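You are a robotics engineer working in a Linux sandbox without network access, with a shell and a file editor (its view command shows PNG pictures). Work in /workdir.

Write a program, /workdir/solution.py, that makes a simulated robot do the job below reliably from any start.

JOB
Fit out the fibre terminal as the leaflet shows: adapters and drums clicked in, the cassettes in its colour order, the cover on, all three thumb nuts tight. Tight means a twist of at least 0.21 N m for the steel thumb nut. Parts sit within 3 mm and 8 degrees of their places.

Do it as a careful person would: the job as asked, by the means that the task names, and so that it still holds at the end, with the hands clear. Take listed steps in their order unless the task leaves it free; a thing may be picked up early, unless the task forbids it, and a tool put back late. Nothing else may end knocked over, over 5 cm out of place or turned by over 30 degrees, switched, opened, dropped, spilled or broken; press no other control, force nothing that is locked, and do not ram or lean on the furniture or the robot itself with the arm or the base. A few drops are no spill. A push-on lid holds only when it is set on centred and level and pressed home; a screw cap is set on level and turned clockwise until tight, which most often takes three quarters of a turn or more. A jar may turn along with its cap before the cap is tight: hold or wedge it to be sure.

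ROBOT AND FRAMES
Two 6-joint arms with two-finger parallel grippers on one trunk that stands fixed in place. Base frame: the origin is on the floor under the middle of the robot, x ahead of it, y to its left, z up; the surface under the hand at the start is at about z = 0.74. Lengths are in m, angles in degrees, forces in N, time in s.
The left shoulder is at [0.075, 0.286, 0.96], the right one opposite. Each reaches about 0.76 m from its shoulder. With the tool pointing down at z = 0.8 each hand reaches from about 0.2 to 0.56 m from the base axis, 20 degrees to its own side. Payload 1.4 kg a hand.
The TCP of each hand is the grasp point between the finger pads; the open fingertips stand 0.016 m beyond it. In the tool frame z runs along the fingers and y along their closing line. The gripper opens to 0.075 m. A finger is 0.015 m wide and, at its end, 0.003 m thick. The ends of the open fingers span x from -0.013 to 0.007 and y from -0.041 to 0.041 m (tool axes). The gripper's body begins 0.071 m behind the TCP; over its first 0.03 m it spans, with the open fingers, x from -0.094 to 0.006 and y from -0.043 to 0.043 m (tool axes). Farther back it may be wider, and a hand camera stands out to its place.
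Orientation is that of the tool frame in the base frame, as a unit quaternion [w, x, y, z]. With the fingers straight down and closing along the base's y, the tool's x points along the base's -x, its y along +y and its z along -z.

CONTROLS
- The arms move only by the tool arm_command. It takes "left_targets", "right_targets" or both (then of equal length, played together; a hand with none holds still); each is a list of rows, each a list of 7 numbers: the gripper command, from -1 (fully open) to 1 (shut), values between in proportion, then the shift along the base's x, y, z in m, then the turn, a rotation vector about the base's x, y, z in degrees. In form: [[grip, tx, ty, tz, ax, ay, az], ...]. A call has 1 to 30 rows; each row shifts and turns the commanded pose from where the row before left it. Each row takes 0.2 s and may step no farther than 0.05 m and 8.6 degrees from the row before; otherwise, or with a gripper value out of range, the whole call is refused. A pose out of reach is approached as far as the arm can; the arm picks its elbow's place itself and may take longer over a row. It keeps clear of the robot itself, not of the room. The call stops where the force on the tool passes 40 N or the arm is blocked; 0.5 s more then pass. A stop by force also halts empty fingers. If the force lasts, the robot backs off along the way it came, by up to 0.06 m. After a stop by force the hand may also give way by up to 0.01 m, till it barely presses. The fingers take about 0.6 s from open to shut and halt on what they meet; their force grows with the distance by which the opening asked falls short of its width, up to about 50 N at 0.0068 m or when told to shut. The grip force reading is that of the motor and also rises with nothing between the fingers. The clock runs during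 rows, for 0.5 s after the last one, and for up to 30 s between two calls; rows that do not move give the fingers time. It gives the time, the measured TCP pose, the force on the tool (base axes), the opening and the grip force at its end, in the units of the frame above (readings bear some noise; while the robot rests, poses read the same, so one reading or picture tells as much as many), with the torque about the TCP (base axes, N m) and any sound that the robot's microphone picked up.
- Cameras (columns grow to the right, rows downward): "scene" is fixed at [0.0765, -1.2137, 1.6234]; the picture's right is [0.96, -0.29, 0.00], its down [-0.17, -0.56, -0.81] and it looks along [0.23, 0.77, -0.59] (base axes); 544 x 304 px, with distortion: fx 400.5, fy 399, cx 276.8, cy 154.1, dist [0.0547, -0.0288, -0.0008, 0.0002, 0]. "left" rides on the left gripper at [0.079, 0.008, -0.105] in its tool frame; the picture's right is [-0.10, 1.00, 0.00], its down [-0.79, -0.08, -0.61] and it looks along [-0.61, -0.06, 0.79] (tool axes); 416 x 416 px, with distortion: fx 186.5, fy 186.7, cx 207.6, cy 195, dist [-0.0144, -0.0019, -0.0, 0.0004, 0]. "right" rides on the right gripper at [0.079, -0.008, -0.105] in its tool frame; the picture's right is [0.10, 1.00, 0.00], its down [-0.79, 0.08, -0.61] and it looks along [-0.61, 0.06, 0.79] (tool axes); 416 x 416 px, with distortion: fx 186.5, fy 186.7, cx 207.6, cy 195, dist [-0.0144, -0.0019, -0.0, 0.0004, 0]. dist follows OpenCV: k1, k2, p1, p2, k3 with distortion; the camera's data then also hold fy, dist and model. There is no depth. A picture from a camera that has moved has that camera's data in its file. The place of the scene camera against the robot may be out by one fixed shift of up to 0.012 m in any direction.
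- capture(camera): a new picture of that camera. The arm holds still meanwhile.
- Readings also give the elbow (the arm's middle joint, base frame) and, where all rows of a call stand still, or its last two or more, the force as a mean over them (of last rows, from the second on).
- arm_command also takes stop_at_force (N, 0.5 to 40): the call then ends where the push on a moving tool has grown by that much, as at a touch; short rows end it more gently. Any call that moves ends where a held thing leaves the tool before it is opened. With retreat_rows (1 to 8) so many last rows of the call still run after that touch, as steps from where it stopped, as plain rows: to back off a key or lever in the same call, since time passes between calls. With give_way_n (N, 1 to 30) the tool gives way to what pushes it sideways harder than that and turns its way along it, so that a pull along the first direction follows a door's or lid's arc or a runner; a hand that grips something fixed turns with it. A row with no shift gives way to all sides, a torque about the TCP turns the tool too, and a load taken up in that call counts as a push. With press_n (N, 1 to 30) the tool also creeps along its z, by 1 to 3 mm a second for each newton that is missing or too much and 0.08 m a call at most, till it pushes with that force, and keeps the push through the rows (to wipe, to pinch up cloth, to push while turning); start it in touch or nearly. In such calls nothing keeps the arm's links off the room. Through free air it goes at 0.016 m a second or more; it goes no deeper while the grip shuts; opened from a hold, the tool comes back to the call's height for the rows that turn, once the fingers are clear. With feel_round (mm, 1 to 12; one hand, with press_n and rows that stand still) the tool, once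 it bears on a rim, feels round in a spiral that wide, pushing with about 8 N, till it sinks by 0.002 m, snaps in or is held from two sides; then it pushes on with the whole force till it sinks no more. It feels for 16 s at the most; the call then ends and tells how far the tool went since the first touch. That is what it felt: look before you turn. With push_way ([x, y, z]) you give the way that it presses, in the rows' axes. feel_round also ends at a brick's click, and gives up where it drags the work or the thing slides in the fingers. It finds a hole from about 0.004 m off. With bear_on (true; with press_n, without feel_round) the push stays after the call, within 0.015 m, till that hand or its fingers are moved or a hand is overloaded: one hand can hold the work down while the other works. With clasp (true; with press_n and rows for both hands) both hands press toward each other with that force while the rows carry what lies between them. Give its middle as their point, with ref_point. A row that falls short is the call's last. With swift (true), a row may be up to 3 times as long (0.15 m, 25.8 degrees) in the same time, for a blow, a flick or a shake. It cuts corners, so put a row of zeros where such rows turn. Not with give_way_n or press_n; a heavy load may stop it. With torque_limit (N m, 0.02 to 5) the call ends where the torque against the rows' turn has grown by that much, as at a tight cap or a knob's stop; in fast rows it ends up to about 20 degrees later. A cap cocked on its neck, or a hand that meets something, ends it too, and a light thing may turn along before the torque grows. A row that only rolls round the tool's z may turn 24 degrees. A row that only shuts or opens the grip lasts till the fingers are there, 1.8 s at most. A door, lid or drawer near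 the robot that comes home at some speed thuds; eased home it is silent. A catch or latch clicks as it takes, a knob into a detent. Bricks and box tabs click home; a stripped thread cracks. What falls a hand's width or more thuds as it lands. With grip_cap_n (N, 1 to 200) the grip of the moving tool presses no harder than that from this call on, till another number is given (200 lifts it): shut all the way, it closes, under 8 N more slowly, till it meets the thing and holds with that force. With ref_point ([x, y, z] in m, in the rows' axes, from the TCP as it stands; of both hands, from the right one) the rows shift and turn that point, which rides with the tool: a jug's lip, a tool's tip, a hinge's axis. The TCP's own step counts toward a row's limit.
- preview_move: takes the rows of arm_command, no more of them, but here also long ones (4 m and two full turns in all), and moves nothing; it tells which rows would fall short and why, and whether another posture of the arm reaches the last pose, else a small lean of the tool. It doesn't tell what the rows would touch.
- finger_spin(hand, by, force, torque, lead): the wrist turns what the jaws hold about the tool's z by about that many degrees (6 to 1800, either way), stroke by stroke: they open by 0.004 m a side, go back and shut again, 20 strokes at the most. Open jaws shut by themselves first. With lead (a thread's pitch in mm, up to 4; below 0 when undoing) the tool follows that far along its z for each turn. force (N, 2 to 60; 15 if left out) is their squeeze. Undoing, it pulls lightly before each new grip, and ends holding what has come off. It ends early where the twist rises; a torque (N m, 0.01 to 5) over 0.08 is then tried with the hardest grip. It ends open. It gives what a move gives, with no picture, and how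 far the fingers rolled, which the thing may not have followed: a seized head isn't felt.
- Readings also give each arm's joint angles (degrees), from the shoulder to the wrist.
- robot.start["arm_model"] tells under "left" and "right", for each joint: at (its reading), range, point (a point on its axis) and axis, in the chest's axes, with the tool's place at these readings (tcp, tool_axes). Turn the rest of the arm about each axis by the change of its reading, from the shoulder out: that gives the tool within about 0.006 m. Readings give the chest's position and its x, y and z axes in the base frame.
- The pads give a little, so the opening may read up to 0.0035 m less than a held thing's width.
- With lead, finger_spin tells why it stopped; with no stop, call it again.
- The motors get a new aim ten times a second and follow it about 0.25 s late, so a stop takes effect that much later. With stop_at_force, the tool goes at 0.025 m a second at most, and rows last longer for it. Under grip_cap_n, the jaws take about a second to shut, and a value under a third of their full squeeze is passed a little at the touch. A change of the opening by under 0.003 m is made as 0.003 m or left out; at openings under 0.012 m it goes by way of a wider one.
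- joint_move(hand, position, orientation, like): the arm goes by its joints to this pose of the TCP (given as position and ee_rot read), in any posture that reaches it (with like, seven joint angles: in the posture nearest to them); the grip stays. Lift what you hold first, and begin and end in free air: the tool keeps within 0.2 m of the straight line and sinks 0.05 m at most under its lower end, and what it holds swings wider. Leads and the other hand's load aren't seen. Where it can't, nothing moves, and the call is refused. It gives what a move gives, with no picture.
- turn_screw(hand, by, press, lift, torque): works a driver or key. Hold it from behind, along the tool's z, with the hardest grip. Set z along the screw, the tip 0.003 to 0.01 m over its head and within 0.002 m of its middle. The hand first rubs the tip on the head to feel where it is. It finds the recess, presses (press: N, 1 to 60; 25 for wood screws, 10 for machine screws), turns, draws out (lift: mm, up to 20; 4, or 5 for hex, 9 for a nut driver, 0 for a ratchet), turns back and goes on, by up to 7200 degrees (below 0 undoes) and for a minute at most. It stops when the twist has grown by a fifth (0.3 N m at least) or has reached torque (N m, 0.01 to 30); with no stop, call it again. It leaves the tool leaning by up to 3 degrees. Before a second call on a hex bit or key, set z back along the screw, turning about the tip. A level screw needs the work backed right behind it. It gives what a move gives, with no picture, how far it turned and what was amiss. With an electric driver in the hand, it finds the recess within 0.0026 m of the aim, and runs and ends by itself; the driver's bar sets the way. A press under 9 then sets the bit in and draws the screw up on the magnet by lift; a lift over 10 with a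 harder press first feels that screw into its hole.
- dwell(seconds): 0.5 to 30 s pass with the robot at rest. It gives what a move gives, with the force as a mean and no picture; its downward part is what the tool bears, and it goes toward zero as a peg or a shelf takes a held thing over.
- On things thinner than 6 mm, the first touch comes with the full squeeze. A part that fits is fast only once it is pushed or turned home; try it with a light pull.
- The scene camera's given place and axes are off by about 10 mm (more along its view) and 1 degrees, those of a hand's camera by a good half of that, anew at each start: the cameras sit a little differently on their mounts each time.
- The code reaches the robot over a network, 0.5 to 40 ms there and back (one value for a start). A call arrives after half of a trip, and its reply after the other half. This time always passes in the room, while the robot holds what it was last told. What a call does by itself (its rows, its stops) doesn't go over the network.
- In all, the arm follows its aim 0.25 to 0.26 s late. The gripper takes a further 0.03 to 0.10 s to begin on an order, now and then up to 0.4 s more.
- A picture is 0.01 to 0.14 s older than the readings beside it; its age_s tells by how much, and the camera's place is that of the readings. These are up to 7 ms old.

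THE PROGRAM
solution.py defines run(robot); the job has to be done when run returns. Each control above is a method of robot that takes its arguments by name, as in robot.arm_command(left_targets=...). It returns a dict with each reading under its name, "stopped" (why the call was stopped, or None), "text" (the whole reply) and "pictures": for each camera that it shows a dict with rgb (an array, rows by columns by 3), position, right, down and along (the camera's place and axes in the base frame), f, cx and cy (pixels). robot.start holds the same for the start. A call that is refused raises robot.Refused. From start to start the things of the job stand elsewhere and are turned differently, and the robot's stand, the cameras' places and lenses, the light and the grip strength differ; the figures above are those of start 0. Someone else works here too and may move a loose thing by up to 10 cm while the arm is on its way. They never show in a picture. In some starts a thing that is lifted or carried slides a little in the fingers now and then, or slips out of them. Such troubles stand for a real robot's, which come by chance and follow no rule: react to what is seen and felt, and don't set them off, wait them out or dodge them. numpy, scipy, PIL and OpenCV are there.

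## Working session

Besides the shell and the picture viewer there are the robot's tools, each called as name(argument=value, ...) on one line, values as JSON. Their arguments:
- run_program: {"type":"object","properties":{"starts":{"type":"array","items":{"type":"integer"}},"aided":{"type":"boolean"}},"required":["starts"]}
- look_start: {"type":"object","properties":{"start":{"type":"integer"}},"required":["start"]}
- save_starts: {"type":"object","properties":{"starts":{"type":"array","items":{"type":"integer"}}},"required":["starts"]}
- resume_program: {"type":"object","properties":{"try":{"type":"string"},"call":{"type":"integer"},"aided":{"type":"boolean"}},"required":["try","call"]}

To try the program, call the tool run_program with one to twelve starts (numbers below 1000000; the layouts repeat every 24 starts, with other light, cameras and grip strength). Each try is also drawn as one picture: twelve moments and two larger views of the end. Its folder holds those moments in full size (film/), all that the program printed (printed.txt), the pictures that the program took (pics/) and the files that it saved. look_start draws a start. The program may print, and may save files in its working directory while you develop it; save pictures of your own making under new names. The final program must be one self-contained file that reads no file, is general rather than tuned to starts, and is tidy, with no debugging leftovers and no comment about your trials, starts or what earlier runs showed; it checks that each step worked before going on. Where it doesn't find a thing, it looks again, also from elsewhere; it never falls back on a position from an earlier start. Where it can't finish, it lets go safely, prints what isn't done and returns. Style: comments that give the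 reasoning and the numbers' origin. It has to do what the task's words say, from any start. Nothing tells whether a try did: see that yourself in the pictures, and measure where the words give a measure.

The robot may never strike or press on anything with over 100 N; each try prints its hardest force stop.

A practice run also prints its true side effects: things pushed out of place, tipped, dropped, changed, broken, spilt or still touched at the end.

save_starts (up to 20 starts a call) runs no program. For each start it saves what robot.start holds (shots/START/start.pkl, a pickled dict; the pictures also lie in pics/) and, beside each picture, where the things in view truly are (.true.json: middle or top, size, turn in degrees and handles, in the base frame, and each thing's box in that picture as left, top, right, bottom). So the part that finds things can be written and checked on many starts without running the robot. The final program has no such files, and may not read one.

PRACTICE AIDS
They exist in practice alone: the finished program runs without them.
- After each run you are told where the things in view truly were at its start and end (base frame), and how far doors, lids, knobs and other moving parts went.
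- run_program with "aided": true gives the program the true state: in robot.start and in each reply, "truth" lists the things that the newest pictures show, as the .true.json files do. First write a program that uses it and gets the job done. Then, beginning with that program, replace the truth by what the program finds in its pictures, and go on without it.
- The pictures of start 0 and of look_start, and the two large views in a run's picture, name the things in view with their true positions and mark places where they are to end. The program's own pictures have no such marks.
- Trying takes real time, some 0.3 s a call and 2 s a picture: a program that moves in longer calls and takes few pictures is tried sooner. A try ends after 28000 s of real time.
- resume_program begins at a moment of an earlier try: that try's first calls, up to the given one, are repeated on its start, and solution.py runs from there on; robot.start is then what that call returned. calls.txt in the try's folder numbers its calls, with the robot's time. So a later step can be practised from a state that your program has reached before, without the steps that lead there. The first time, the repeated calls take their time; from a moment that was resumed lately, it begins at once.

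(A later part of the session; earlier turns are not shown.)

```bash
cd /workdir; cat src/e_arm.py
```

```text
# -------------------------------------------------------------------- arms

STIFFNESS = np.array([80, 80, 80, 10, 10, 10]) * 1e3  # N mm a radian, from pressing on the table
LEAST_BEND = 22 * DEG  # with a straighter elbow the arm follows its rows late and badly
WIDEST = 75.0
SHUT = 0.0


class Arm:
    """One arm. Its true joint angles are the readings plus offsets that calibration finds."""

    def __init__(self, robot, name):
        self.robot, self.name, self.shoulder = robot, name, SHOULDERS[name]
        self.side = np.sign(self.shoulder[1])
        self.offsets = np.zeros(6)
        self.read(robot.start)
        picture = robot.start["pictures"][name]
        axes = Rotation.from_matrix(np.transpose([picture[k] for k in ("right", "down", "along")]))
        self.lean = np.zeros(3)
        self.bracket = inverse(self.tool) @ frame(np.multiply(picture["position"], 1e3) - TABLE, axes.as_matrix())
        self.aim, self.goal, self.asked = self.q, self.tool, WIDEST
        self.trim = np.zeros(3)  # shift of the aim that makes up for friction and sag
        self.weight = 0.0  # of what is held, in N
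        self.thing = self.hold = self.grip = None  # what is held, how, and its pose in the tool's axes
        self.heard = ""
        self.table_colour = np.log(TABLE_COLOUR)  # as this camera last saw it
        self.in_step = True  # whether the robot's commanded pose is known to be self.aim

    def read(self, reply):
        """Take in the readings. The position has the finest steps, so it is trusted most."""
        w, x, y, z = reply[self.name + "_ee_rot"]
        angles = np.delete(reply[self.name + "_joint angles"], 2) - [0, 0, 0, 0, 90, 0]
        angles = angles * DEG * [-self.side, 1, 1, 1, -self.side, -self.side]
        position = np.multiply(reply[self.name + "_position"], 1e3) - TABLE
        pose, J = forward(self.shoulder, angles)
        turn = rot_vector(Rotation.from_quat([x, y, z, w]).as_matrix() @ pose[:3, :3].T)
        scale = np.r_[[1 / 0.1] * 3, [1 / 0.0006] * 3]  # rounding of the readings: mm, radians
        A, b = J * scale[:, None], np.r_[position - pose[:3, 3], turn] * scale
        self.q = angles + np.linalg.solve(A.T @ A + np.eye(6) / 0.0006 ** 2, A.T @ b)
        self.opening = reply[self.name + "_grip_width"] * 1e3
        self.force = np.array(reply[self.name + "_contact_force"], float)
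        self.moment = np.array(reply[self.name + "_moment"], float)  #dbg

    def true_pose(self, q):
        return forward(self.shoulder, q + self.offsets)[0]

    @property
    def mount(self):
        """The camera's pose in the tool's axes; a lean about the fingertips keeps them where they are seen."""
        return nudged(TIP, np.r_[0, 0, 0, self.lean]) @ inverse(TIP) @ self.bracket

    @property
    def tool(self):
        return self.true_pose(self.q)

    @property
    def load(self):
        """The pose of what is held."""
        return self.tool @ self.grip

    @property
    def wrench(self):
        """Force (N) and torque (N mm) of the tool, from how far the joints trail their aim."""
        J = forward(self.shoulder, self.q + self.offsets)[1]
        return np.linalg.solve(J.T, STIFFNESS * (self.aim - self.q))

    def leeway(self, poses):
        """How far (mm) these poses lie inside the arm's working range.

        The range ends where the elbow is nearly straight, in front of the other arm,
        and 3 degrees before each stop; there a degree counts as 3 mm.
        """
        q, short = backward(self.shoulder, poses)
        read = q - self.offsets
        stops = np.minimum(read - RANGES[:, 0], RANGES[:, 1] - read).min(-1) / DEG - 3
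        slack = (UPPER_ARM + FOREARM) * (1 - np.cos((LEAST_BEND + self.offsets[2]) / 2))
        return np.minimum(np.minimum(3 * stops, -short - slack), poses[..., 1, 3] * self.side + 240)

    def aim_for(self, pose, push=(0, 0, 0), twist=0.0):
        """The reading to ask for so that the tool comes to the pose and pushes with
        that force and that twist (N mm) about the vertical."""
        q = backward(self.shoulder, moved(pose, self.trim), LEAST_BEND + self.offsets[2] - 3 * DEG)[0]
        wrench = np.r_[np.add(push, self.weight * UP), 0, 0, twist]
        aim = q - self.offsets + forward(self.shoulder, q)[1].T @ wrench / STIFFNESS
        return np.clip(aim, RANGES[:, 0] + DEG, RANGES[:, 1] - DEG)

    def take_in(self, reply):
        self.read(reply)
        self.heard += " ".join(line for line in reply["text"].splitlines() if line.startswith("heard"))
        if reply["stopped"]:
            self.aim, self.goal, self.trim, self.in_step = self.q, self.tool, np.zeros(3), False
            raise Trouble(f"the {self.name} arm {reply['stopped']}")

    def play(self, aims, opening=None, stride=45, **options):
        """Go through the aims by the joints, in rows of at most stride mm, 8 degrees, and 11 at a joint."""
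        self.asked = self.asked if opening is None else min(opening, WIDEST)
        rows, last = [], forward(self.shoulder, self.aim)[0]
        for aim in aims:
            for count in itertools.count(int(abs(aim - self.aim).max() / (11 * DEG)) + 1):
                poses = [last] + [forward(self.shoulder, q)[0] for q in np.linspace(self.aim, aim, count + 1)[1:]]
                steps = np.array([np.r_[b[:3, 3] - a[:3, 3], rot_vector(b[:3, :3] @ a[:3, :3].T) / DEG]
                                  for a, b in zip(poses, poses[1:])])
                if (np.linalg.norm(steps.reshape(-1, 2, 3), axis=2) <= [stride, 8.2]).all():
                    break
            rows += [[1 - 2 * self.asked / WIDEST, *(s[:3] / 1e3), *s[3:]] for s in steps]
            self.aim, last = aim, poses[-1]
        for i in range(0, len(rows), 30):
            targets = {self.name + "_targets": np.array(rows[i:i + 30]).tolist()}
            self.take_in(self.robot.arm_command(**targets, **options))

    def line(self, goal, down=0.0, **options):
        """Move in a straight line, ending with a downward push of so many N."""
        step = step_to(self.goal, goal)
        count = int(max(np.linalg.norm(step[:3]) / 25, np.linalg.norm(step[3:]) / (7 * DEG))) + 1
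        shares = np.arange(1, count + 1) / count
        aims = [self.aim_for(between(self.goal, goal, s), -down * UP * (s == 1)) for s in shares]
        self.goal = goal
        self.play(aims, **options)

    def touch(self, goal, down=3.0):
        """Come down onto something at 25 mm a second; four times that may strike with 40 N."""
        self.line(goal, down, stride=5)

    def cross(self, goal, height, fence, opening=None):
        """Go straight up, across by the joints, and straight down to the goal. On the way
        across, the hand and its load stay above the height and short of x = fence."""
        bulk = hand_points(WIDEST, self.mount)
        if self.thing:
            bulk = np.vstack([bulk, apply(self.grip, self.thing.kind.corners)])

        def column(pose):
            rise = max(height - apply(pose, bulk)[:, 2].min(), 0)
            return [raised(pose, z) for z in np.linspace(0, rise, int(np.ceil(rise / 35)) + 1)]

        up, down = column(self.goal), column(goal)[::-1]
        if not self.in_step:
            self.play([self.aim_for(pose) for pose in up])
            self.fall_in()
            up = up[-1:]
        a, b = (backward(self.shoulder, pose, LEAST_BEND)[0] for pose in (up[-1], down[0]))
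        count = int(max(apart(up[-1], down[0]) / 80, abs(b - a).max() / (25 * DEG))) + 1
        across = [column(forward(self.shoulder, q)[0])[-1] for q in np.linspace(a, b, count + 1)[1:-1]]
        across = [moved(pose, [min(fence - apply(pose, bulk)[:, 0].max(), 0), 0, 0]) for pose in across]
        self.goal, self.trim = goal, np.zeros(3)
        self.play([self.aim_for(pose) for pose in up[1:] + across + down + [goal]], opening)

    def fall_in(self):
        """A stop leaves the commanded pose unknown; a joint move to the present aim sets it anew."""
        pose = forward(self.shoulder, self.aim)[0]
        x, y, z, w = Rotation.from_matrix(pose[:3, :3]).as_quat()
        position = ((pose[:3, 3] + TABLE) / 1e3).tolist()
        self.take_in(self.robot.joint_move(hand=self.name, position=position, orientation=[w, x, y, z]))
        self.in_step = True

    def settle(self, goal, within=(1.0, 1.0, 2.0), tries=4, **options):
        """Move to a pose in free air and correct the aim till the readings agree with it."""
        for _ in range(tries):
            self.line(goal, **options)
            miss = goal[:3, 3] - self.tool[:3, 3]
            if (abs(miss) < within).all():
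                break
            self.trim = self.trim + 0.7 * np.clip(miss, -8, 8)

    def jaws(self, opening, **options):
        self.play([self.aim], opening, **options)

    def look(self):
        picture = self.robot.capture(camera=self.name)["pictures"][self.name]
        shot = Shot(picture, self)
        DEV.shot(shot)  #dbg
        return shot

    def find_fingers(self, shots):
        """Set the camera's place on its mount by the outlines of the open fingers.

        It may be 20 mm off, mostly along the view. The fingers are darker than
        nearly anything behind them, so only clear edges count.
        """
        def outline(opening):
            corners = [(FINGER_OUTLINE + [0, opening / 2, 0]) * [1, side, 1] for side in (-1, 1)]
            return Shape(lines=[pair for c in corners for pair in zip(c, c[1:])], spacing=1)

        views = [(shot, outline(shot.opening)) for shot in shots]
        shifts = np.transpose(mesh(span(9, 1), span(9, 1), span(22, 2))) @ self.mount[:3, :3].T
        scores = 0
        for shot, shape in views[:4]:
            shot.refresh()
            shot.fingers[:] = False
            scores = scores + shot.scan(shape, shot.tool @ frame(shifts), most=60)
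        shift = shifts[scores.argmax()]
        for radius in (3, 2, 1.5, 1.5):
            found = []
            for shot, shape in views:
                off, weight, J = shot.measure(shot.tool @ frame(shift), *shape.edges(self.mount[:3, 3]), radius)
                found.append(np.c_[J[:, :3], off, weight ** 2 / (1 + (off / (0.3 * radius)) ** 2)])
            J, off, weight = np.split(np.vstack(found), [3, 4], axis=1)
            shift = shift + np.linalg.solve(J.T @ (J * weight) + 0.01 * np.eye(3), J.T @ (weight * off)).ravel()
        self.bracket = moved(self.bracket, -shift)
        for shot in shots:
            shot.refresh()
```

```bash
cd /workdir; cat src/d_vision.py
```

```text
# ---------------------------------------------------------------- pictures

# Spreads (mm, radians) of what is known about a pose before a picture is fitted.
UNKNOWN = np.array([50, 50, 50, 0.3, 0.3, 0.3])
STANDING = np.array([50, 50, 1.0, 0.004, 0.004, 1.0])
LEANING = np.array([50, 50, 1.0, 0.15, 0.15, 1.0])
TABLE_COLOUR = np.array([160.0, 183, 190])  # in white light
# What will do to know a part again from close by, where the hand shades it and steel mirrors the hand.
AKIN = dict(orange="warm", brown="warm", yellow="warm", steel="grey")


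class Shot:
    """One picture of a hand camera, with the state of its arm."""

    def __init__(self, picture, arm):
        self.rgb = np.ascontiguousarray(picture["rgb"])
        self.size = np.array(self.rgb.shape[1::-1])
        self.focal = np.array([picture["f"], picture["fy"]])
        self.centre = np.array([picture["cx"], picture["cy"]])
        self.lens = np.array(picture["dist"], float)
        self.arm, self.q, self.opening = arm, arm.q.copy(), arm.opening
        self.refresh()

    def refresh(self):
        """Work out the camera's place anew, from what is now known about the arm."""
        self.tool = self.arm.true_pose(self.q)
        self.pose = self.tool @ self.arm.mount
        self._fingers = self._grain = self._image = self._colours = None

    @property
    def image(self):
        if self._image is None:
            self._image = cv2.GaussianBlur(self.rgb.astype(np.float32), (0, 0), 0.6)
        return self._image

    @property
    def fingers(self):
        """Mask of the pixels that the hand itself takes up."""
        if self._fingers is None:
            mask = np.zeros(self.rgb.shape[:2], np.uint8)
            for piece in hand_pieces(self.opening):
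                corners = np.clip(self.pixels(apply(self.tool, piece)), -2000, 2000)
                cv2.fillConvexPoly(mask, cv2.convexHull((corners * 8).astype(np.int32)), 1, shift=3)
            self._fingers = cv2.dilate(mask, np.ones((3, 3))) > 0
        return self._fingers

    @property
    def grain(self):
        """Edge normals as complex numbers of twice their angle, of size near 1 at a clear edge."""
        if self._grain is None:
            gx, gy = (cv2.Sobel(self.image, -1, *d, scale=1 / 8) for d in ((1, 0), (0, 1)))
            xx, yy, xy = (cv2.GaussianBlur(g.mean(2), (0, 0), 0.5) for g in (gx * gx, gy * gy, gx * gy))
            faint = 4.0  # grey levels a pixel; the grain of a bare surface stays below it
            self._grain = (xx - yy + 2j * xy) / (xx + yy + faint ** 2) * ~self.fingers
        return self._grain

    @property
    def colours(self):
        """Masks of the colours, judged against the blue of the table to undo cast and exposure.

        The limits part the clusters that the parts' pixels form, from full glare to shade.
        """
        if self._colours is None:
            light = np.log(self.image + 10)
            ground = patch(np.arange(300, 760, 8), span(560, 8), 0)
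            ground = ground[self.shows(ground) & (np.linalg.norm(ground - self.pose[:3, 3], axis=1) < 2 * self.pose[2, 3])]
            u, v = self.pixels(ground).astype(int).T
            r, g, b = light[v, u].T
            table = light[v, u][(b - r > 0.07) & (b - r < 0.4) & (abs(2 * g - r - b - 0.07) < 0.1) & (g > 4.5)]
            if len(table) > 150:
                self.arm.table_colour = np.median(table[table[:, 1] >= np.percentile(table[:, 1], 40)], 0)
            r, g, b = np.moveaxis(light - self.arm.table_colour, -1, 0)
            cool, lime, bright = b - r, g - (r + b) / 2, (r + g + b) / 3
            warm = cool < -0.32
            green = ~warm & (lime > 0.09 + 0.3 * np.maximum(cool, 0))
            blue = ~green & (cool > 0.03) & ((lime < 0.12 * cool - 0.045) | (cool > 0.5))
            R, G, B = np.moveaxis(np.exp(light - self.arm.table_colour) * TABLE_COLOUR, -1, 0)
            yellow = warm & (G - B > 0.62 * (R - B)) & (bright > 0.1 + 0.6 * cool)
            red, dull = (cool < -0.38) & ~yellow, bright < 0.45 * cool - 0.03
            plain = ~green & ~blue & (cool > -0.38)
            self._colours = dict(
                green=green, blue=blue, yellow=yellow, orange=red & ~dull, brown=red & dull,
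                black=plain & (bright < np.where(cool < -0.06, -0.28, -0.6)),
                pale=plain & ~yellow & (cool < -0.09) & (bright > -0.28),
                table=plain & (cool > -0.08) & (bright > -0.45))
            self._colours.update(steel=self._colours["pale"], warm=warm, grey=plain & (cool < -0.07))
        return self._colours

    def pixels(self, points):
        local = (points - self.pose[:3, 3]) @ self.pose[:3, :3]
        depth = np.maximum(local[..., 2], 1.0)
        x, y = local[..., 0] / depth, local[..., 1] / depth
        r = np.minimum(x * x + y * y, 4)
        k1, k2, p1, p2 = self.lens[:4]
        gain = 1 + k1 * r + k2 * r * r
        u = x * gain + 2 * p1 * x * y + p2 * (r + 2 * x * x)
        v = y * gain + 2 * p2 * x * y + p1 * (r + 2 * y * y)
        return np.stack([u, v], -1) * self.focal + self.centre

    def plan_view(self, xs, ys, z):
        """The picture laid on a level grid, and where the grid is in free view."""
        points = np.stack(np.broadcast_arrays(xs[:, None], ys, z), -1)
        return self.sample(self.pixels(points)), self.shows(points)

    def sample(self, uv, image=None):
        return cv2.remap(self.image if image is None else image, uv.astype(np.float32), None,
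                         cv2.INTER_CUBIC, borderMode=cv2.BORDER_REPLICATE)

    def shows(self, points, others=()):
        """Which points are in the picture and hidden neither by the hand nor by other things."""
        uv = self.pixels(points)
        seen = (uv > 2).all(-1) & (uv < self.size - 3).all(-1)
        u, v = np.rint(uv[seen]).astype(int).T
        seen[seen] = ~self.fingers[v, u]
        for shape, pose in others:
            back = inverse(pose)
            seen[seen] = ~shape.hides(apply(back, self.pose[:3, 3]), apply(back, points[seen]), 0.3)
        return seen

    def visible(self, shape, pose, others=()):
        edges = shape.edges(apply(inverse(pose), self.pose[:3, 3]))
        seen = self.shows(apply(pose, edges[0]), others)
        return [part[seen] for part in edges]

    def normals(self, pose, points, ways):
        """Pixels of edge points, the edges' normals there, and pixels per mm along them."""
        uv = self.pixels(apply(pose, points))
        along = self.pixels(apply(pose, points + ways)) - uv
        scale = np.linalg.norm(along, axis=-1) + 1e-9
        return uv, along[..., ::-1] * [-1, 1] / scale[..., None], scale

    def measure(self, pose, points, ways, runs, radius):
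        """For each edge point: how far the picture's edge lies off it (pixels), the weight
        of that finding, and how the point moves across its edge with a step of the pose."""
        uv, normal, scale = self.normals(pose, points, ways)
        offsets = span(radius + 0.5, 0.5)
        profile = self.sample(uv[:, None] + normal[:, None] * offsets[:, None])
        slope, offsets = profile[:, 2:] - profile[:, :-2], offsets[1:-1]
        # Averaging with the neighbours on the same edge brings out faint edges.
        joined = (runs[1:] == runs[:-1]).astype(np.float32)
        total = slope.copy()
        total[1:] += slope[:-1] * joined[:, None, None]
        total[:-1] += slope[1:] * joined[:, None, None]
        g = np.sqrt((total ** 2).mean(2)) / (1 + np.r_[0, joined] + np.r_[joined, 0])[:, None]
        peak = (g[:, 1:-1] >= g[:, :-2]) & (g[:, 1:-1] > np.maximum(g[:, 2:], 2))
        appeal = peak * np.sqrt(g[:, 1:-1]) * np.exp(-0.5 * (offsets[1:-1] / (0.6 * radius)) ** 2)
        best, row, found = appeal.argmax(1) + 1, np.arange(len(g)), peak.any(1)
        a, b, c = g[row, best - 1], g[row, best], g[row, best + 1]
        off = found * (offsets[best] + 0.25 * (a - c) / np.minimum(a - 2 * b + c, -1e-6))
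        weight = found * np.minimum(b / 20, 1) * np.minimum(scale, 1)
        relative = inverse(self.pose) @ pose
        local = apply(relative, points)
        pull = normal * self.focal / local[:, 2:]
        pull = np.c_[pull, -(pull * local[:, :2]).sum(1) / local[:, 2]] @ relative[:3, :3]
        return off, weight, np.c_[pull, np.cross(points, pull)]

    def fit(self, shape, pose, spread, radii=(3, 2, 2, 1.5), others=(), anchor=None):
        """The pose near the given one that lays the shape's edges on the picture's, and the
        share of its edge points that then lie within 0.8 pixel of one."""
        anchor = pose if anchor is None else anchor
        prior = np.diag(np.asarray(spread, float) ** -2)
        for i, radius in enumerate(radii):
            if i % 3 == 0:
                edges = self.visible(shape, pose, others)
            if len(edges[0]) < 12:
                return pose, 0.0
            off, weight, J = self.measure(pose, *edges, radius)
            step, back = np.zeros(6), prior @ step_to(pose, anchor)
            for width in (0.6, 0.25, 0.2, 0.2):
                w = weight / (1 + ((off - J @ step) / (radius * width)) ** 2) ** 1.5
                step = np.linalg.solve(J.T @ (J * w[:, None]) + prior, J.T @ (w * off) + back)
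            pose = nudged(pose, step)
        return pose, float(np.mean((abs(off - J @ step) < 0.8) & (weight > 0)))

    def scan(self, shape, poses, others=(), most=160):
        """How well the shape's edges agree with the picture at each of many similar poses."""
        points, ways, _ = self.visible(shape, poses[len(poses) // 2], others)
        if len(points) < 12:
            return np.zeros(len(poses))
        thinned = slice(None, None, len(points) // most + 1)
        uv, normal, _ = self.normals(poses, points[thinned], ways[thinned])
        u, v = np.moveaxis(np.clip(np.rint(uv), 0, self.size - 1).astype(int), -1, 0)
        return (self.grain[v, u] * (normal[..., 0] - 1j * normal[..., 1]) ** 2).real.mean(-1)

    def search(self, shape, poses, spread, others=(), tries=3, radii=(3, 2, 2, 1.5)):
        """Fit from the most promising of many poses; the best result and its share of edges."""
        scores = self.scan(shape, poses, others)
        corners = self.pixels(apply(poses, [shape.low, shape.high])).reshape(len(poses), -1)
        results = []
        for _ in range(tries):
            i = scores.argmax()
            results.append(self.fit(shape, poses[i], spread, radii, others))
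            scores[abs(corners - corners[i]).max(1) < 3] = -1
        return max(results, key=lambda result: result[1])


def best_oblong(field, xs, ys, half, border, yaws):
    """Pose of the oblong that holds most of a field (+1 to -1 on a level grid) and
    has least of it in a border, between the given distances, round it."""
    reach = span(np.hypot(*half) + border[1], xs[1] - xs[0])
    grid = np.stack(np.broadcast_arrays(reach[:, None], reach, 0), -1)
    found = []
    for yaw in np.multiply(yaws, DEG):
        beyond = (abs(grid @ rot(2, yaw))[..., :2] - half).max(-1)
        inside, outside = beyond < 0, (beyond > border[0]) & (beyond < border[1])
        kernel = inside / inside.sum() - 0.7 * outside / outside.sum()
        score = cv2.filter2D(field.astype(np.float32), -1, kernel.astype(np.float32), borderType=cv2.BORDER_CONSTANT)
        i, j = np.unravel_index(score.argmax(), score.shape)
        found.append((score[i, j], xs[i], ys[j], yaw))
    return flat(*max(found)[1:])


def find_housing(shot):
    """The housing's pose in a picture from above, or None.

    It is sought as a pale, colourless oblong on the blue table; the fit of its
    inner ribs and pins then tells it from the leaflet and shows how it is turned.
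    """
    xs, ys = np.arange(200, 900, 6), np.arange(-500, 500, 6)
    view, seen = shot.plan_view(xs, ys, 15)
    blueness = (view[..., 2] - view[..., 0]) / (view.mean(-1) + 10)
    pale = (blueness < np.percentile(blueness[seen], 75) / 3) & (view.min(-1) > 90)
    pale &= np.hypot(xs[:, None] - shot.pose[0, 3], ys - shot.pose[1, 3]) < 1.3 * shot.pose[2, 3] + 150
    guess = best_oblong(np.where(pale, 1, -1) * seen * (xs[:, None] < 800), xs, ys, HOUSING.half, (5, 25), range(0, 180, 6))
    results = [refind_housing(shot, guess @ flat(0, 0, quarter * 90 * DEG), 25, tries=2) for quarter in range(4)]
    # Before calibration the table may seem tipped by 6 degrees and 25 mm too high or low.
    doubts = [sign * size * np.eye(6)[i] for i, size in ((2, 15), (3, 5 * DEG), (4, 5 * DEG)) for sign in (1, -1)]
    for doubt, (pose, _) in itertools.product(doubts, list(results)):
        if max(share for _, share in results) < 0.75:
            results.append(refind_housing(shot, slid_along_view(shot, pose, doubt), 10, tries=1))
    pose, share = max(results, key=lambda result: result[1])
    DEV.fit(shot, 'housing', pose, share, 'find')  #dbg
    return pose if share > 0.7 else None


def slid_along_view(shot, pose, step):
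    """The pose after a step, put back on its line of sight."""
    eye, changed = shot.pose[:3, 3], nudged(pose, step)
    sight = pose[:3, 3] - eye
    return frame(eye + sight * (changed[2, 3] - eye[2]) / sight[2], changed[:3, :3])


def refind_housing(shot, guess, reach, others=(), tries=3, shape=HOUSING.shape):
    """Fit the housing within reach (mm) and reach / 4 degrees of a guess, however it is tipped."""
    poses = around(guess, span(reach, 2.5), span(reach / 4, 1.5))
    return shot.search(shape, poses, UNKNOWN, others, tries, (6, 5, 4, 3, 2, 2, 1.5))


def paint_match(shot, kind, poses, others=(), akin=False):
    """How well the kind's colours lie at each pose, up to 1, and whether it would be in view.

    Its marks should show their colours, and a border round the first should not.
    """
    def share(colour, points):
        seen = shot.shows(points, others)
        u, v = np.moveaxis(np.rint(shot.pixels(points) * seen[..., None]).astype(int), -1, 0)
        mask = shot.colours[AKIN.get(colour, colour) if akin else colour]
        return (mask[v, u] & seen).sum(1) / np.maximum(seen.sum(1), 1), seen.mean(1)

    colour, points = kind.marks[0]
    middle, half = np.r_[points.mean(0)[:2], points[:, 2].max()], np.ptp(points, axis=0) / 2 + 7
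    ways = circle(24) if kind.round else circle(24) / abs(circle(24)).max(1, keepdims=True)
    border, centre = apply(poses, middle + ways * half), apply(poses, [middle])
    # On the camera's side the part's flank shows, so there the border lies at its foot.
    facing = ((border - centre) * (shot.pose[:3, 3] - centre))[..., :2].sum(-1) > 0
    border[..., 2] -= facing * middle[2] * (kind is not COVER)
    shares, seen = np.array([share(colour, apply(poses, points)) for colour, points in kind.marks]).transpose(1, 0, 2)
    spill, border_seen = share(colour, border)
    return (shares[0] + shares.mean(0)) / 2 - 2 * spill, (seen.min(0) > 0.5) & (seen[0] > 0.8) & (border_seen > 0.6)


def best_painted(shot, kind, poses, others=(), akin=False):
    """The middle one of the poses at which the kind's colours lie best, and its match."""
    match = paint_match(shot, kind, poses, others, akin)[0]
    best = np.flatnonzero(match > match.max() - 0.03)
    corners = apply(poses[best], kind.corners).reshape(len(best), -1)
    i = best[np.linalg.norm(corners - corners.mean(0), axis=1).argmin()]
    return poses[i], match[i]


def spot(shot, kind, z, others=()):
    """Poses at the height z where the picture shows the kind's colours, with their matches."""
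    colour, points = kind.marks[0]
    middle = points.mean(0)
    size = np.sqrt(np.prod(np.ptp(points[:, :2], axis=0) + 4))
    reach = span(max(1.3 * shot.pose[2, 3], 280), 2)
    xs, ys = (shot.pose[i, 3] + reach for i in (0, 1))
    grid = np.stack(np.broadcast_arrays(xs[:, None], ys, z + middle[2]), -1)
    mask = shot.sample(shot.pixels(grid), shot.colours[colour].astype(np.float32)) * shot.shows(grid)
    blobs = cv2.GaussianBlur(mask, (0, 0), size / 7) - 0.8 * cv2.GaussianBlur(mask, (0, 0), size / 3.5)
    peaks = np.argwhere((blobs == cv2.dilate(blobs, np.ones((9, 9)))) & (blobs > 0.2))
    found = []
    for i, j in sorted(peaks, key=lambda peak: -blobs[tuple(peak)])[:2 * kind.count + 8]:
        turns = [0] if kind.round else span(175, 7) if kind is COVER else span(85, 15)
        step = max(3, size / 10)
        poses = around(flat(xs[i], ys[j], 0, z), span(max(3 * step, 11), step), turns) @ frame(-middle * [1, 1, 0])
        pose, match = best_painted(shot, kind, poses)
        if match > 0.2:
            poses = around(pose, span(step, step / 3), [0] if kind.round else span(12, 3))
            pose = best_painted(shot, kind, poses)[0]
            match, seen = paint_match(shot, kind, pose[None], others)
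            found += [(match[0], pose)] if seen[0] and match[0] > 0.35 else []
    found.sort(key=lambda spot: -spot[0])
    return [spot for i, spot in enumerate(found) if all(apart(spot[1], p) > 1.4 * kind.radius for _, p in found[:i])]
```

```bash
cd /workdir; cat src/f_bench.py
```

```text
# --------------------------------------------------------------- the bench

CROSSING = 112  # least height of a hand between places: the handle of the fitted cover is 90 high


class Thing:
    """A part, at a pose on the bench or on its seat in the housing, or a fixture."""

    def __init__(self, kind, pose):
        self.kind, self.pose, self.seat = kind, pose, None
        self.held = False
        self.former = []  # poses that it was moved away from

    @property
    def upright(self):
        return self.pose[2, 2] > np.cos(8 * DEG)

    def gap(self, kind, poses):
        """Room in plan view between this thing and one of that kind at each pose, up to 80 mm."""
        room = np.minimum(self.kind.beyond(self.pose, poses[:, :3, 3]) - kind.radius, 80)
        near = room < 80
        inside = room[near] + kind.radius - kind.half.min()
        room[near] = np.minimum(kind.beyond(poses[near], apply(self.pose, self.kind.outline)).min(-1), inside)
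        return np.minimum(room, 80)


class Bench:
    """What is known of the work place, and how the cameras find it out."""

    def __init__(self, robot):
        self.arms = [Arm(robot, name) for name in SHOULDERS]
        self.housing = Thing(HOUSING, flat(540, 0))  # only where to look first
        self.things = []
        self.fixtures = [Thing(TRUNK, np.eye(4))]
        self.strip = self.leaflet = self.table = None
        self.parked = set()
        self.surveys = 0

    @property
    def loose(self):
        return [thing for thing in self.things if not thing.seat and not thing.held]

    def set_housing(self, pose):
        self.housing.pose = pose
        for thing in self.things:
            if thing.seat:
                thing.pose = pose @ thing.seat.pose

    def forget(self, thing):
        self.things.remove(thing)
        if thing.seat:
            thing.seat.thing, thing.seat.fast = None, False

    def obstacles(self, *but):
        return [t for t in [self.housing] + self.things + self.fixtures if t not in but and not t.held]

    def screens(self, *but):
        """Things that may hide others from a camera."""
        return [(t.kind.shape, t.pose) for t in self.things if t not in but and not t.held and t.kind is not COVER]

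    def on_table(self, kind, poses):
        """How far the footprint lies inside the table's edges at each pose."""
        corners = apply(poses, kind.outline if kind.round else kind.corners)[..., :2]
        return np.minimum(corners - self.table[0], self.table[1] - corners).min((-1, -2))

    def clearance(self, arm, poses, opening, obstacles):
        """The least room round the hand at each pose, beyond a margin, up to 8 mm.

        The margin is 1.5 mm at the fingertips and grows by 0.04 of the distance
        from them, for a tool that leans two degrees more than it should.
        """
        points = hand_points(opening, arm.mount)
        margin = 1.5 + 0.04 * np.linalg.norm(points - TIP[:3, 3], axis=1)
        world = apply(poses, points)
        room = np.where(points[:, 2] < 0, world[..., 2], np.inf)
        for thing in obstacles:
            hull = thing.kind.hull
            if len(poses) and apart(poses, thing.pose).min() < hull.radius + 200:
                local = apply(inverse(thing.pose), world)
                near = ((local > hull.low - 15) & (local < hull.high + 15)).all(-1)
                room[near] = np.minimum(room[near], hull.distance(local[near]))
        return np.minimum((room - margin).min(1), 8)

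    # ---- moving a camera about

    def travel(self, arm, goal, opening=None):
        """Take one hand to a pose, with the other out of its way."""
        for other in self.arms:
            if other is not arm:
                self.park(other)
        self.parked.discard(arm)
        # At the crossing height the leaflet has leant 40 mm back from its foot.
        fence = apply(self.leaflet.pose, LEAFLET.outline)[:, 0].min() + 20 if self.leaflet else np.inf
        arm.cross(goal, CROSSING, fence, opening)

    def park(self, arm):
        if arm not in self.parked:
            arm.cross(frame([270, 420 * arm.side, 230], pointing(25 * DEG * arm.side, 0)), CROSSING, np.inf)
            self.parked.add(arm)

    def vantages(self, arm, target, distances):
        """Poses that show the target from these distances, 16 degrees from the tool's z,
        in the half of the picture that the fingers leave free; also their tilts and rolls."""
        heading = np.arctan2(*(target - arm.shoulder)[1::-1])
        yaw, tilt, roll, distance = mesh(heading + span(30, 30) * DEG, np.arange(0, 41, 8) * DEG,
                                         span(90, 30) * DEG, distances)
        R = pointing(yaw, tilt, roll)
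        sight = arm.mount[:3, 3] + np.outer(distance, [-np.sin(16 * DEG), 0, np.cos(16 * DEG)])
        poses = frame(target - np.einsum("nij,nj->ni", R, sight), R)
        good = (arm.leeway(poses) > 5) & (poses[:, 2, 3] > CROSSING) & (poses[:, 1, 3] * arm.side > -170)
        good[good] = self.clearance(arm, raised(poses[good], -25), WIDEST, self.obstacles()) > 5
        return poses[good], tilt[good], roll[good]

    def look_at(self, arm, target, distance, turn=0.0):
        """A picture of the target from as steeply above as may be, with a roll near turn (degrees)."""
        poses, tilt, roll = self.vantages(arm, np.asarray(target, float), np.multiply(distance, [1, 1.2, 1.5, 1.9]))
        if not len(poses):
            raise Trouble(f"the {arm.name} camera cannot get a view")
        far = np.linalg.norm(poses[:, :3, 3] - target, axis=1)
        best = poses[np.argmin(tilt / DEG + 0.25 * abs(roll / DEG - turn) + 0.15 * far)]
        self.travel(arm, best, None if arm.thing else WIDEST)
        return arm.look()

    def nearest_arm(self, point):
        return min(self.arms, key=lambda arm: abs(arm.shoulder[1] - point[1]) + 80 * (arm in self.parked))

    # ---- the housing, and the arms' errors

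    @property
    def covered(self):
        return any(thing.seat and thing.kind is COVER for thing in self.things)

    def sight_housing(self, shot, reach, others=()):
        """The housing as this picture shows it near where it is expected, or None."""
        others = self.screens() + list(others)
        shape = CLOSED if self.covered else HOUSING.shape
        # A cover in the hand dims the edges behind it.
        dimmed = 0.08 * (self.covered or any(arm.thing and arm.thing.kind is COVER for arm in self.arms))
        best = (None, 0)
        for reach in sorted({reach, 25}):
            pose, share = refind_housing(shot, self.housing.pose, reach, others, shape=shape)
            DEV.fit(shot, 'closed' if self.covered else 'housing', pose, share)  #dbg
            DEV('housing', DEV.six(step_to(self.housing.pose, pose)), share)  #dbg
            # A fit that barely moves the housing needs less evidence than one that does.
            moved_by = abs(apply(pose, HOUSING.corners) - apply(self.housing.pose, HOUSING.corners)).max()
            level = not self.table or (abs(pose[2, 3]) < 12 and pose[2, 2] > np.cos(3 * DEG))
            merit = level * (share + dimmed - (0.54 if moved_by < 6 else 0.63))
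            best = max(best, (pose, merit), key=lambda result: result[1])
            if merit > 0.14:
                break
        return best[0]

    def seek_housing(self, arm):
        """Look for the housing from one place after another; the picture and its pose in it."""
        for dx, dy, turn in ((0, 0, 0), (0, 0, -60), (-70, 50, 30), (70, -50, -30), (-70, -70, 0), (70, 70, 60)):
            shot = self.look_at(arm, self.housing.pose[:3, 3] + [dx, dy, 0], 360, turn * arm.side)
            pose = self.sight_housing(shot, 25)
            pose = find_housing(shot) if pose is None else pose
            if pose is not None:
                self.set_housing(levelled(pose))
                return shot, pose
        raise Trouble("the housing is not to be seen")

    def calibrate(self):
        """Find each arm's joint offsets from views of the housing in very different postures."""
        sightings = []
        for arm in self.arms:
            arm.find_fingers([Shot(arm.robot.start["pictures"][arm.name], arm)])
        for arm in self.arms:
            shot, pose = self.seek_housing(arm)
            own = [(shot, inverse(shot.pose) @ pose)]
            poses = self.vantages(arm, self.housing.pose[:3, 3], (270, 350))[0]
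            angles = backward(arm.shoulder, poses)[0] * [3, 2, 2, 1.5, 1.5, 0.5]  # by their usual ranges
            chosen = [np.linalg.norm(angles - angles.mean(0), axis=1).argmax()]
            while len(chosen) < 7:
                chosen.append(np.linalg.norm(angles[:, None] - angles[chosen], axis=2).min(1).argmax())
            for i in sorted(chosen, key=lambda i: angles[i, 5] * arm.side):
                self.fit_arms(sightings + own)
                self.travel(arm, poses[i])
                shot = arm.look()
                pose = self.sight_housing(shot, 25)
                pose = find_housing(shot) if pose is None else pose
                if pose is not None:
                    own.append((shot, inverse(shot.pose) @ pose))
            arm.find_fingers([shot for shot, _ in own])
            sightings += own
        self.fit_arms(sightings)

    def fit_arms(self, sightings):
        """Joint offsets, camera leans and the housing's place that best explain the sightings.

        A sighting is good to about 1 mm and 0.25 degrees, and one far off counts for little.
        Offsets are expected within 3 degrees, a camera's lean about the fingertips within 0.4.
        """
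        def unpack(x):
            for arm, part in zip(self.arms, x[3:].reshape(2, 9)):
                arm.offsets, arm.lean = part[:6], part[6:]
            return flat(*x[:3])

        def misses(x):
            housing = unpack(x)
            steps = [step_to(housing, shot.arm.true_pose(shot.q) @ shot.arm.mount @ seen) for shot, seen in sightings]
            steps = np.array(steps) / np.repeat([1, 0.25 * DEG], 3)
            size = (steps ** 2).mean(1, keepdims=True) / 6 + 1e-9
            steps *= np.sqrt(np.log1p(size) / size)
            return np.r_[steps.ravel(), x[3:] / np.tile(np.repeat([3, 0.4], [6, 3]) * DEG, 2)]

        x = np.concatenate([self.housing.pose[:2, 3], [yaw_of(self.housing.pose)]]
                           + [np.r_[arm.offsets, arm.lean] for arm in self.arms])
        result = least_squares(misses, x, x_scale=np.r_[100, 100, np.ones(19)], method="lm", xtol=1e-4, ftol=1e-4)
        self.set_housing(unpack(result.x))
        DEV('fit_arms', len(sightings), result.x[:2], result.x[2:] / DEG, 'rms', np.sqrt((result.fun[:-18].reshape(-1, 6) ** 2).mean(1)))  #dbg

    # ---- the table and the loose parts

    def survey(self):
        """Pictures of the whole table. Each further survey takes them from other places."""
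        x, y, turn = ((0, 0, 0), (-50, 70, 60), (50, -60, -60), (0, 110, -30))[self.surveys % 4]
        self.surveys += 1
        places = ((500, 130), (340, 130), (340, 400), (500, 400), (660, 400), (660, 130))
        return [self.look_at(arm, [a + x, (b + y) * arm.side, 0], 330, turn)
                for arm in sorted(self.arms, key=lambda arm: arm in self.parked) for a, b in places]

    def map_table(self, shots):
        """Find the table's edges, the dark strip and the leaflet, steep views counting most."""
        xs, ys = np.arange(150, 1000, 3), np.arange(-800, 800, 3)

        def level(z):
            return np.stack(np.broadcast_arrays(xs[:, None], ys, z), -1)

        def share(colour, z):
            grid, votes, weights = level(z), 0, 1e-4
            for shot in shots:
                way = shot.pose[:3, 3] - grid
                weight = shot.shows(grid) * (way[..., 2] / np.linalg.norm(way, axis=-1)) ** 8
                votes = votes + weight * shot.sample(shot.pixels(grid), shot.colours[colour].astype(np.float32))
                weights = weights + weight
            return votes / weights

        bare = share("table", 0)
        front = xs[np.argmax(bare[:, abs(ys) < 450].mean(1) > 0.5)]
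        sides = ys[bare[(xs > front) & (xs < front + 450)].mean(0) > 0.5]
        self.table = [[front, sides.min()], [front + 640, sides.max()]]
        # The strip lies along the front edge, and the leaflet stands at the back.
        depth = (xs[:, None] - front) * (ys > sides.min() + 20) * (ys < sides.max() - 20)
        depth = depth * (HOUSING.beyond(self.housing.pose, level(0)) > 15)
        dark = (share("black", STRIP.height) - bare) * (depth > 30) * (depth < 130)
        self.strip = Thing(STRIP, best_oblong(dark, xs, ys, STRIP.half, (0, 9), 90 + span(4, 1)))
        taken = (1 - 2 * bare) * (depth > 390) * (depth < 640)
        self.leaflet = Thing(LEAFLET, best_oblong(taken, xs, ys, LEAFLET.half - [5, 0], (0, 20), -90 + span(12, 1.5)))
        self.fixtures += [self.strip, self.leaflet]
        DEV('table', np.ravel(self.table), 'strip', DEV.xyw(self.strip.pose), 'leaflet', DEV.xyw(self.leaflet.pose))  #dbg

    def rests(self, kind, pose):
        """How a part at about this pose may be lying: as it is or, if it is an adapter,
        flat on the table, flat across the strip, or leaning on the strip's end."""
        along, across, _ = (inverse(self.strip.pose) @ pose)[:3, 3]
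        past_end = abs(along) - STRIP.half[0]
        if kind not in (SINGLE, TWIN) or abs(across) > 20 or past_end > 25:
            return [pose]
        square = yaw_of(pose) + wrapped(yaw_of(self.strip.pose) - yaw_of(pose), np.pi)
        rests = [flat(*pose[:2, 3], yaw, STRIP.height) for yaw in (yaw_of(pose), square) if past_end < 10]
        if past_end > -15:
            outward = np.sign(along * np.cos(square - yaw_of(self.strip.pose)))
            rests += [flat(*pose[:2, 3], square, 6) @ frame(R=rot(1, outward * tilt * DEG)) for tilt in (16, 25)]
        return rests + [levelled(pose)] * bool(past_end > 0)

    def sight(self, shot, kind, pose, reach, others, akin=True):
        """A loose part's pose in a picture, within reach of a guess, and how sure that is (up to 1)."""
        turns = [0] if kind.round else span(reach / 2, 3)
        pose = best_painted(shot, kind, around(pose, span(reach, max(2, reach / 10)), turns), others, akin)[0]
        results = []
        for rest in self.rests(kind, pose):
            level = rest[2, 2] > np.cos(8 * DEG)
            rest = slid_along_view(shot, pose, step_to(pose, rest))
            poses = around(rest, span(4, max(1, kind.radius / 80)), [0] if kind.round else span(min(8, 400 / kind.radius), 1.5))
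            found, share = shot.search(kind.shape, poses, STANDING if level else LEANING, others)
            match = paint_match(shot, kind, found[None], others, akin)[0][0]
            DEV.fit(shot, kind.name, found, share, f'm{match:.2f}')  #dbg
            # The fit may have drifted along the view, and a round part's turn means nothing.
            found = slid_along_view(shot, found, np.r_[found[:3, :3].T @ UP * (rest - found)[2, 3], 0, 0, 0])
            found = frame(found[:3, 3], rest[:3, :3]) if kind.round else levelled(found, rest[2, 3]) if level else found
            results.append((found, min(share + 0.15 * (kind is COVER), match + 0.1) + 0.05 * level))
        return max(results, key=lambda result: result[1])

    def take_stock(self, shots):
        """Add the parts that these pictures show and that are not yet known.

        A true part shows in most of the pictures that have its place in view, though up to
        30 mm elsewhere; steep views count most.
        """
        def weight(shot, pose):
            return (1 + (apart(shot.pose, pose) / shot.pose[2, 3]) ** 2) ** -2

        def namesakes(pose):
            near = [min(spots[shot], key=lambda s: apart(s[1], pose), default=None) for shot in shots]
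            return [(shot, s) for shot, s in zip(shots, near) if s and apart(s[1], pose) < 30]

        def support(pose):
            votes = {shot: match for shot, (match, _) in namesakes(pose)}
            views = [shot for shot in shots if shot in votes or paint_match(shot, kind, pose[None], screens)[1][0]]
            return np.average([votes.get(shot, 0) for shot in views] + [0], weights=[weight(s, pose) for s in views] + [0.1])

        def claim(pose):
            for shot, taken in namesakes(pose):
                spots[shot] = [s for s in spots[shot] if s is not taken]

        for kind in KINDS:
            known = [thing for thing in self.things if thing.kind is kind]
            if len(known) == kind.count:
                continue
            screens = self.screens(*known) + [(HOUSING.shape, self.housing.pose)]
            spots = {shot: spot(shot, kind, 0, screens) for shot in shots}
            for thing in known:
                claim(thing.pose)
            while len(known) < kind.count:
                rated = [(support(pose) * match ** 0.5, weight(shot, pose), shot, pose)
                         for shot in shots for match, pose in spots[shot] if self.is_vacant(kind, pose)]
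                score, _, shot, pose = max(rated, key=lambda r: r[0] * r[1] ** 0.3, default=(0, 0, 0, 0))
                if score < 0.25:
                    break
                claim(pose)
                pose, sureness = self.sight(shot, kind, pose, 4, screens, akin=False)
                DEV.stock(kind, score, pose, sureness)  #dbg
                if sureness > 0.3:
                    known.append(Thing(kind, pose))
                    self.things.append(known[-1])
            DEV.rest(kind, [(support(pose) * match ** 0.5, pose) for shot in shots for match, pose in spots[shot] if self.is_vacant(kind, pose)])  #dbg

    def is_vacant(self, kind, pose):
        """Whether a part could lie here: on the table, and not in something else."""
        others = [t for t in self.obstacles() if t is not self.strip or kind not in (SINGLE, TWIN)]
        return self.on_table(kind, pose) > -15 and all(
            t.gap(kind, pose[None])[0] > -7 - kind.radius / 8 and t.kind.beyond(t.pose, pose[:3, 3]) > 6 for t in others)
```

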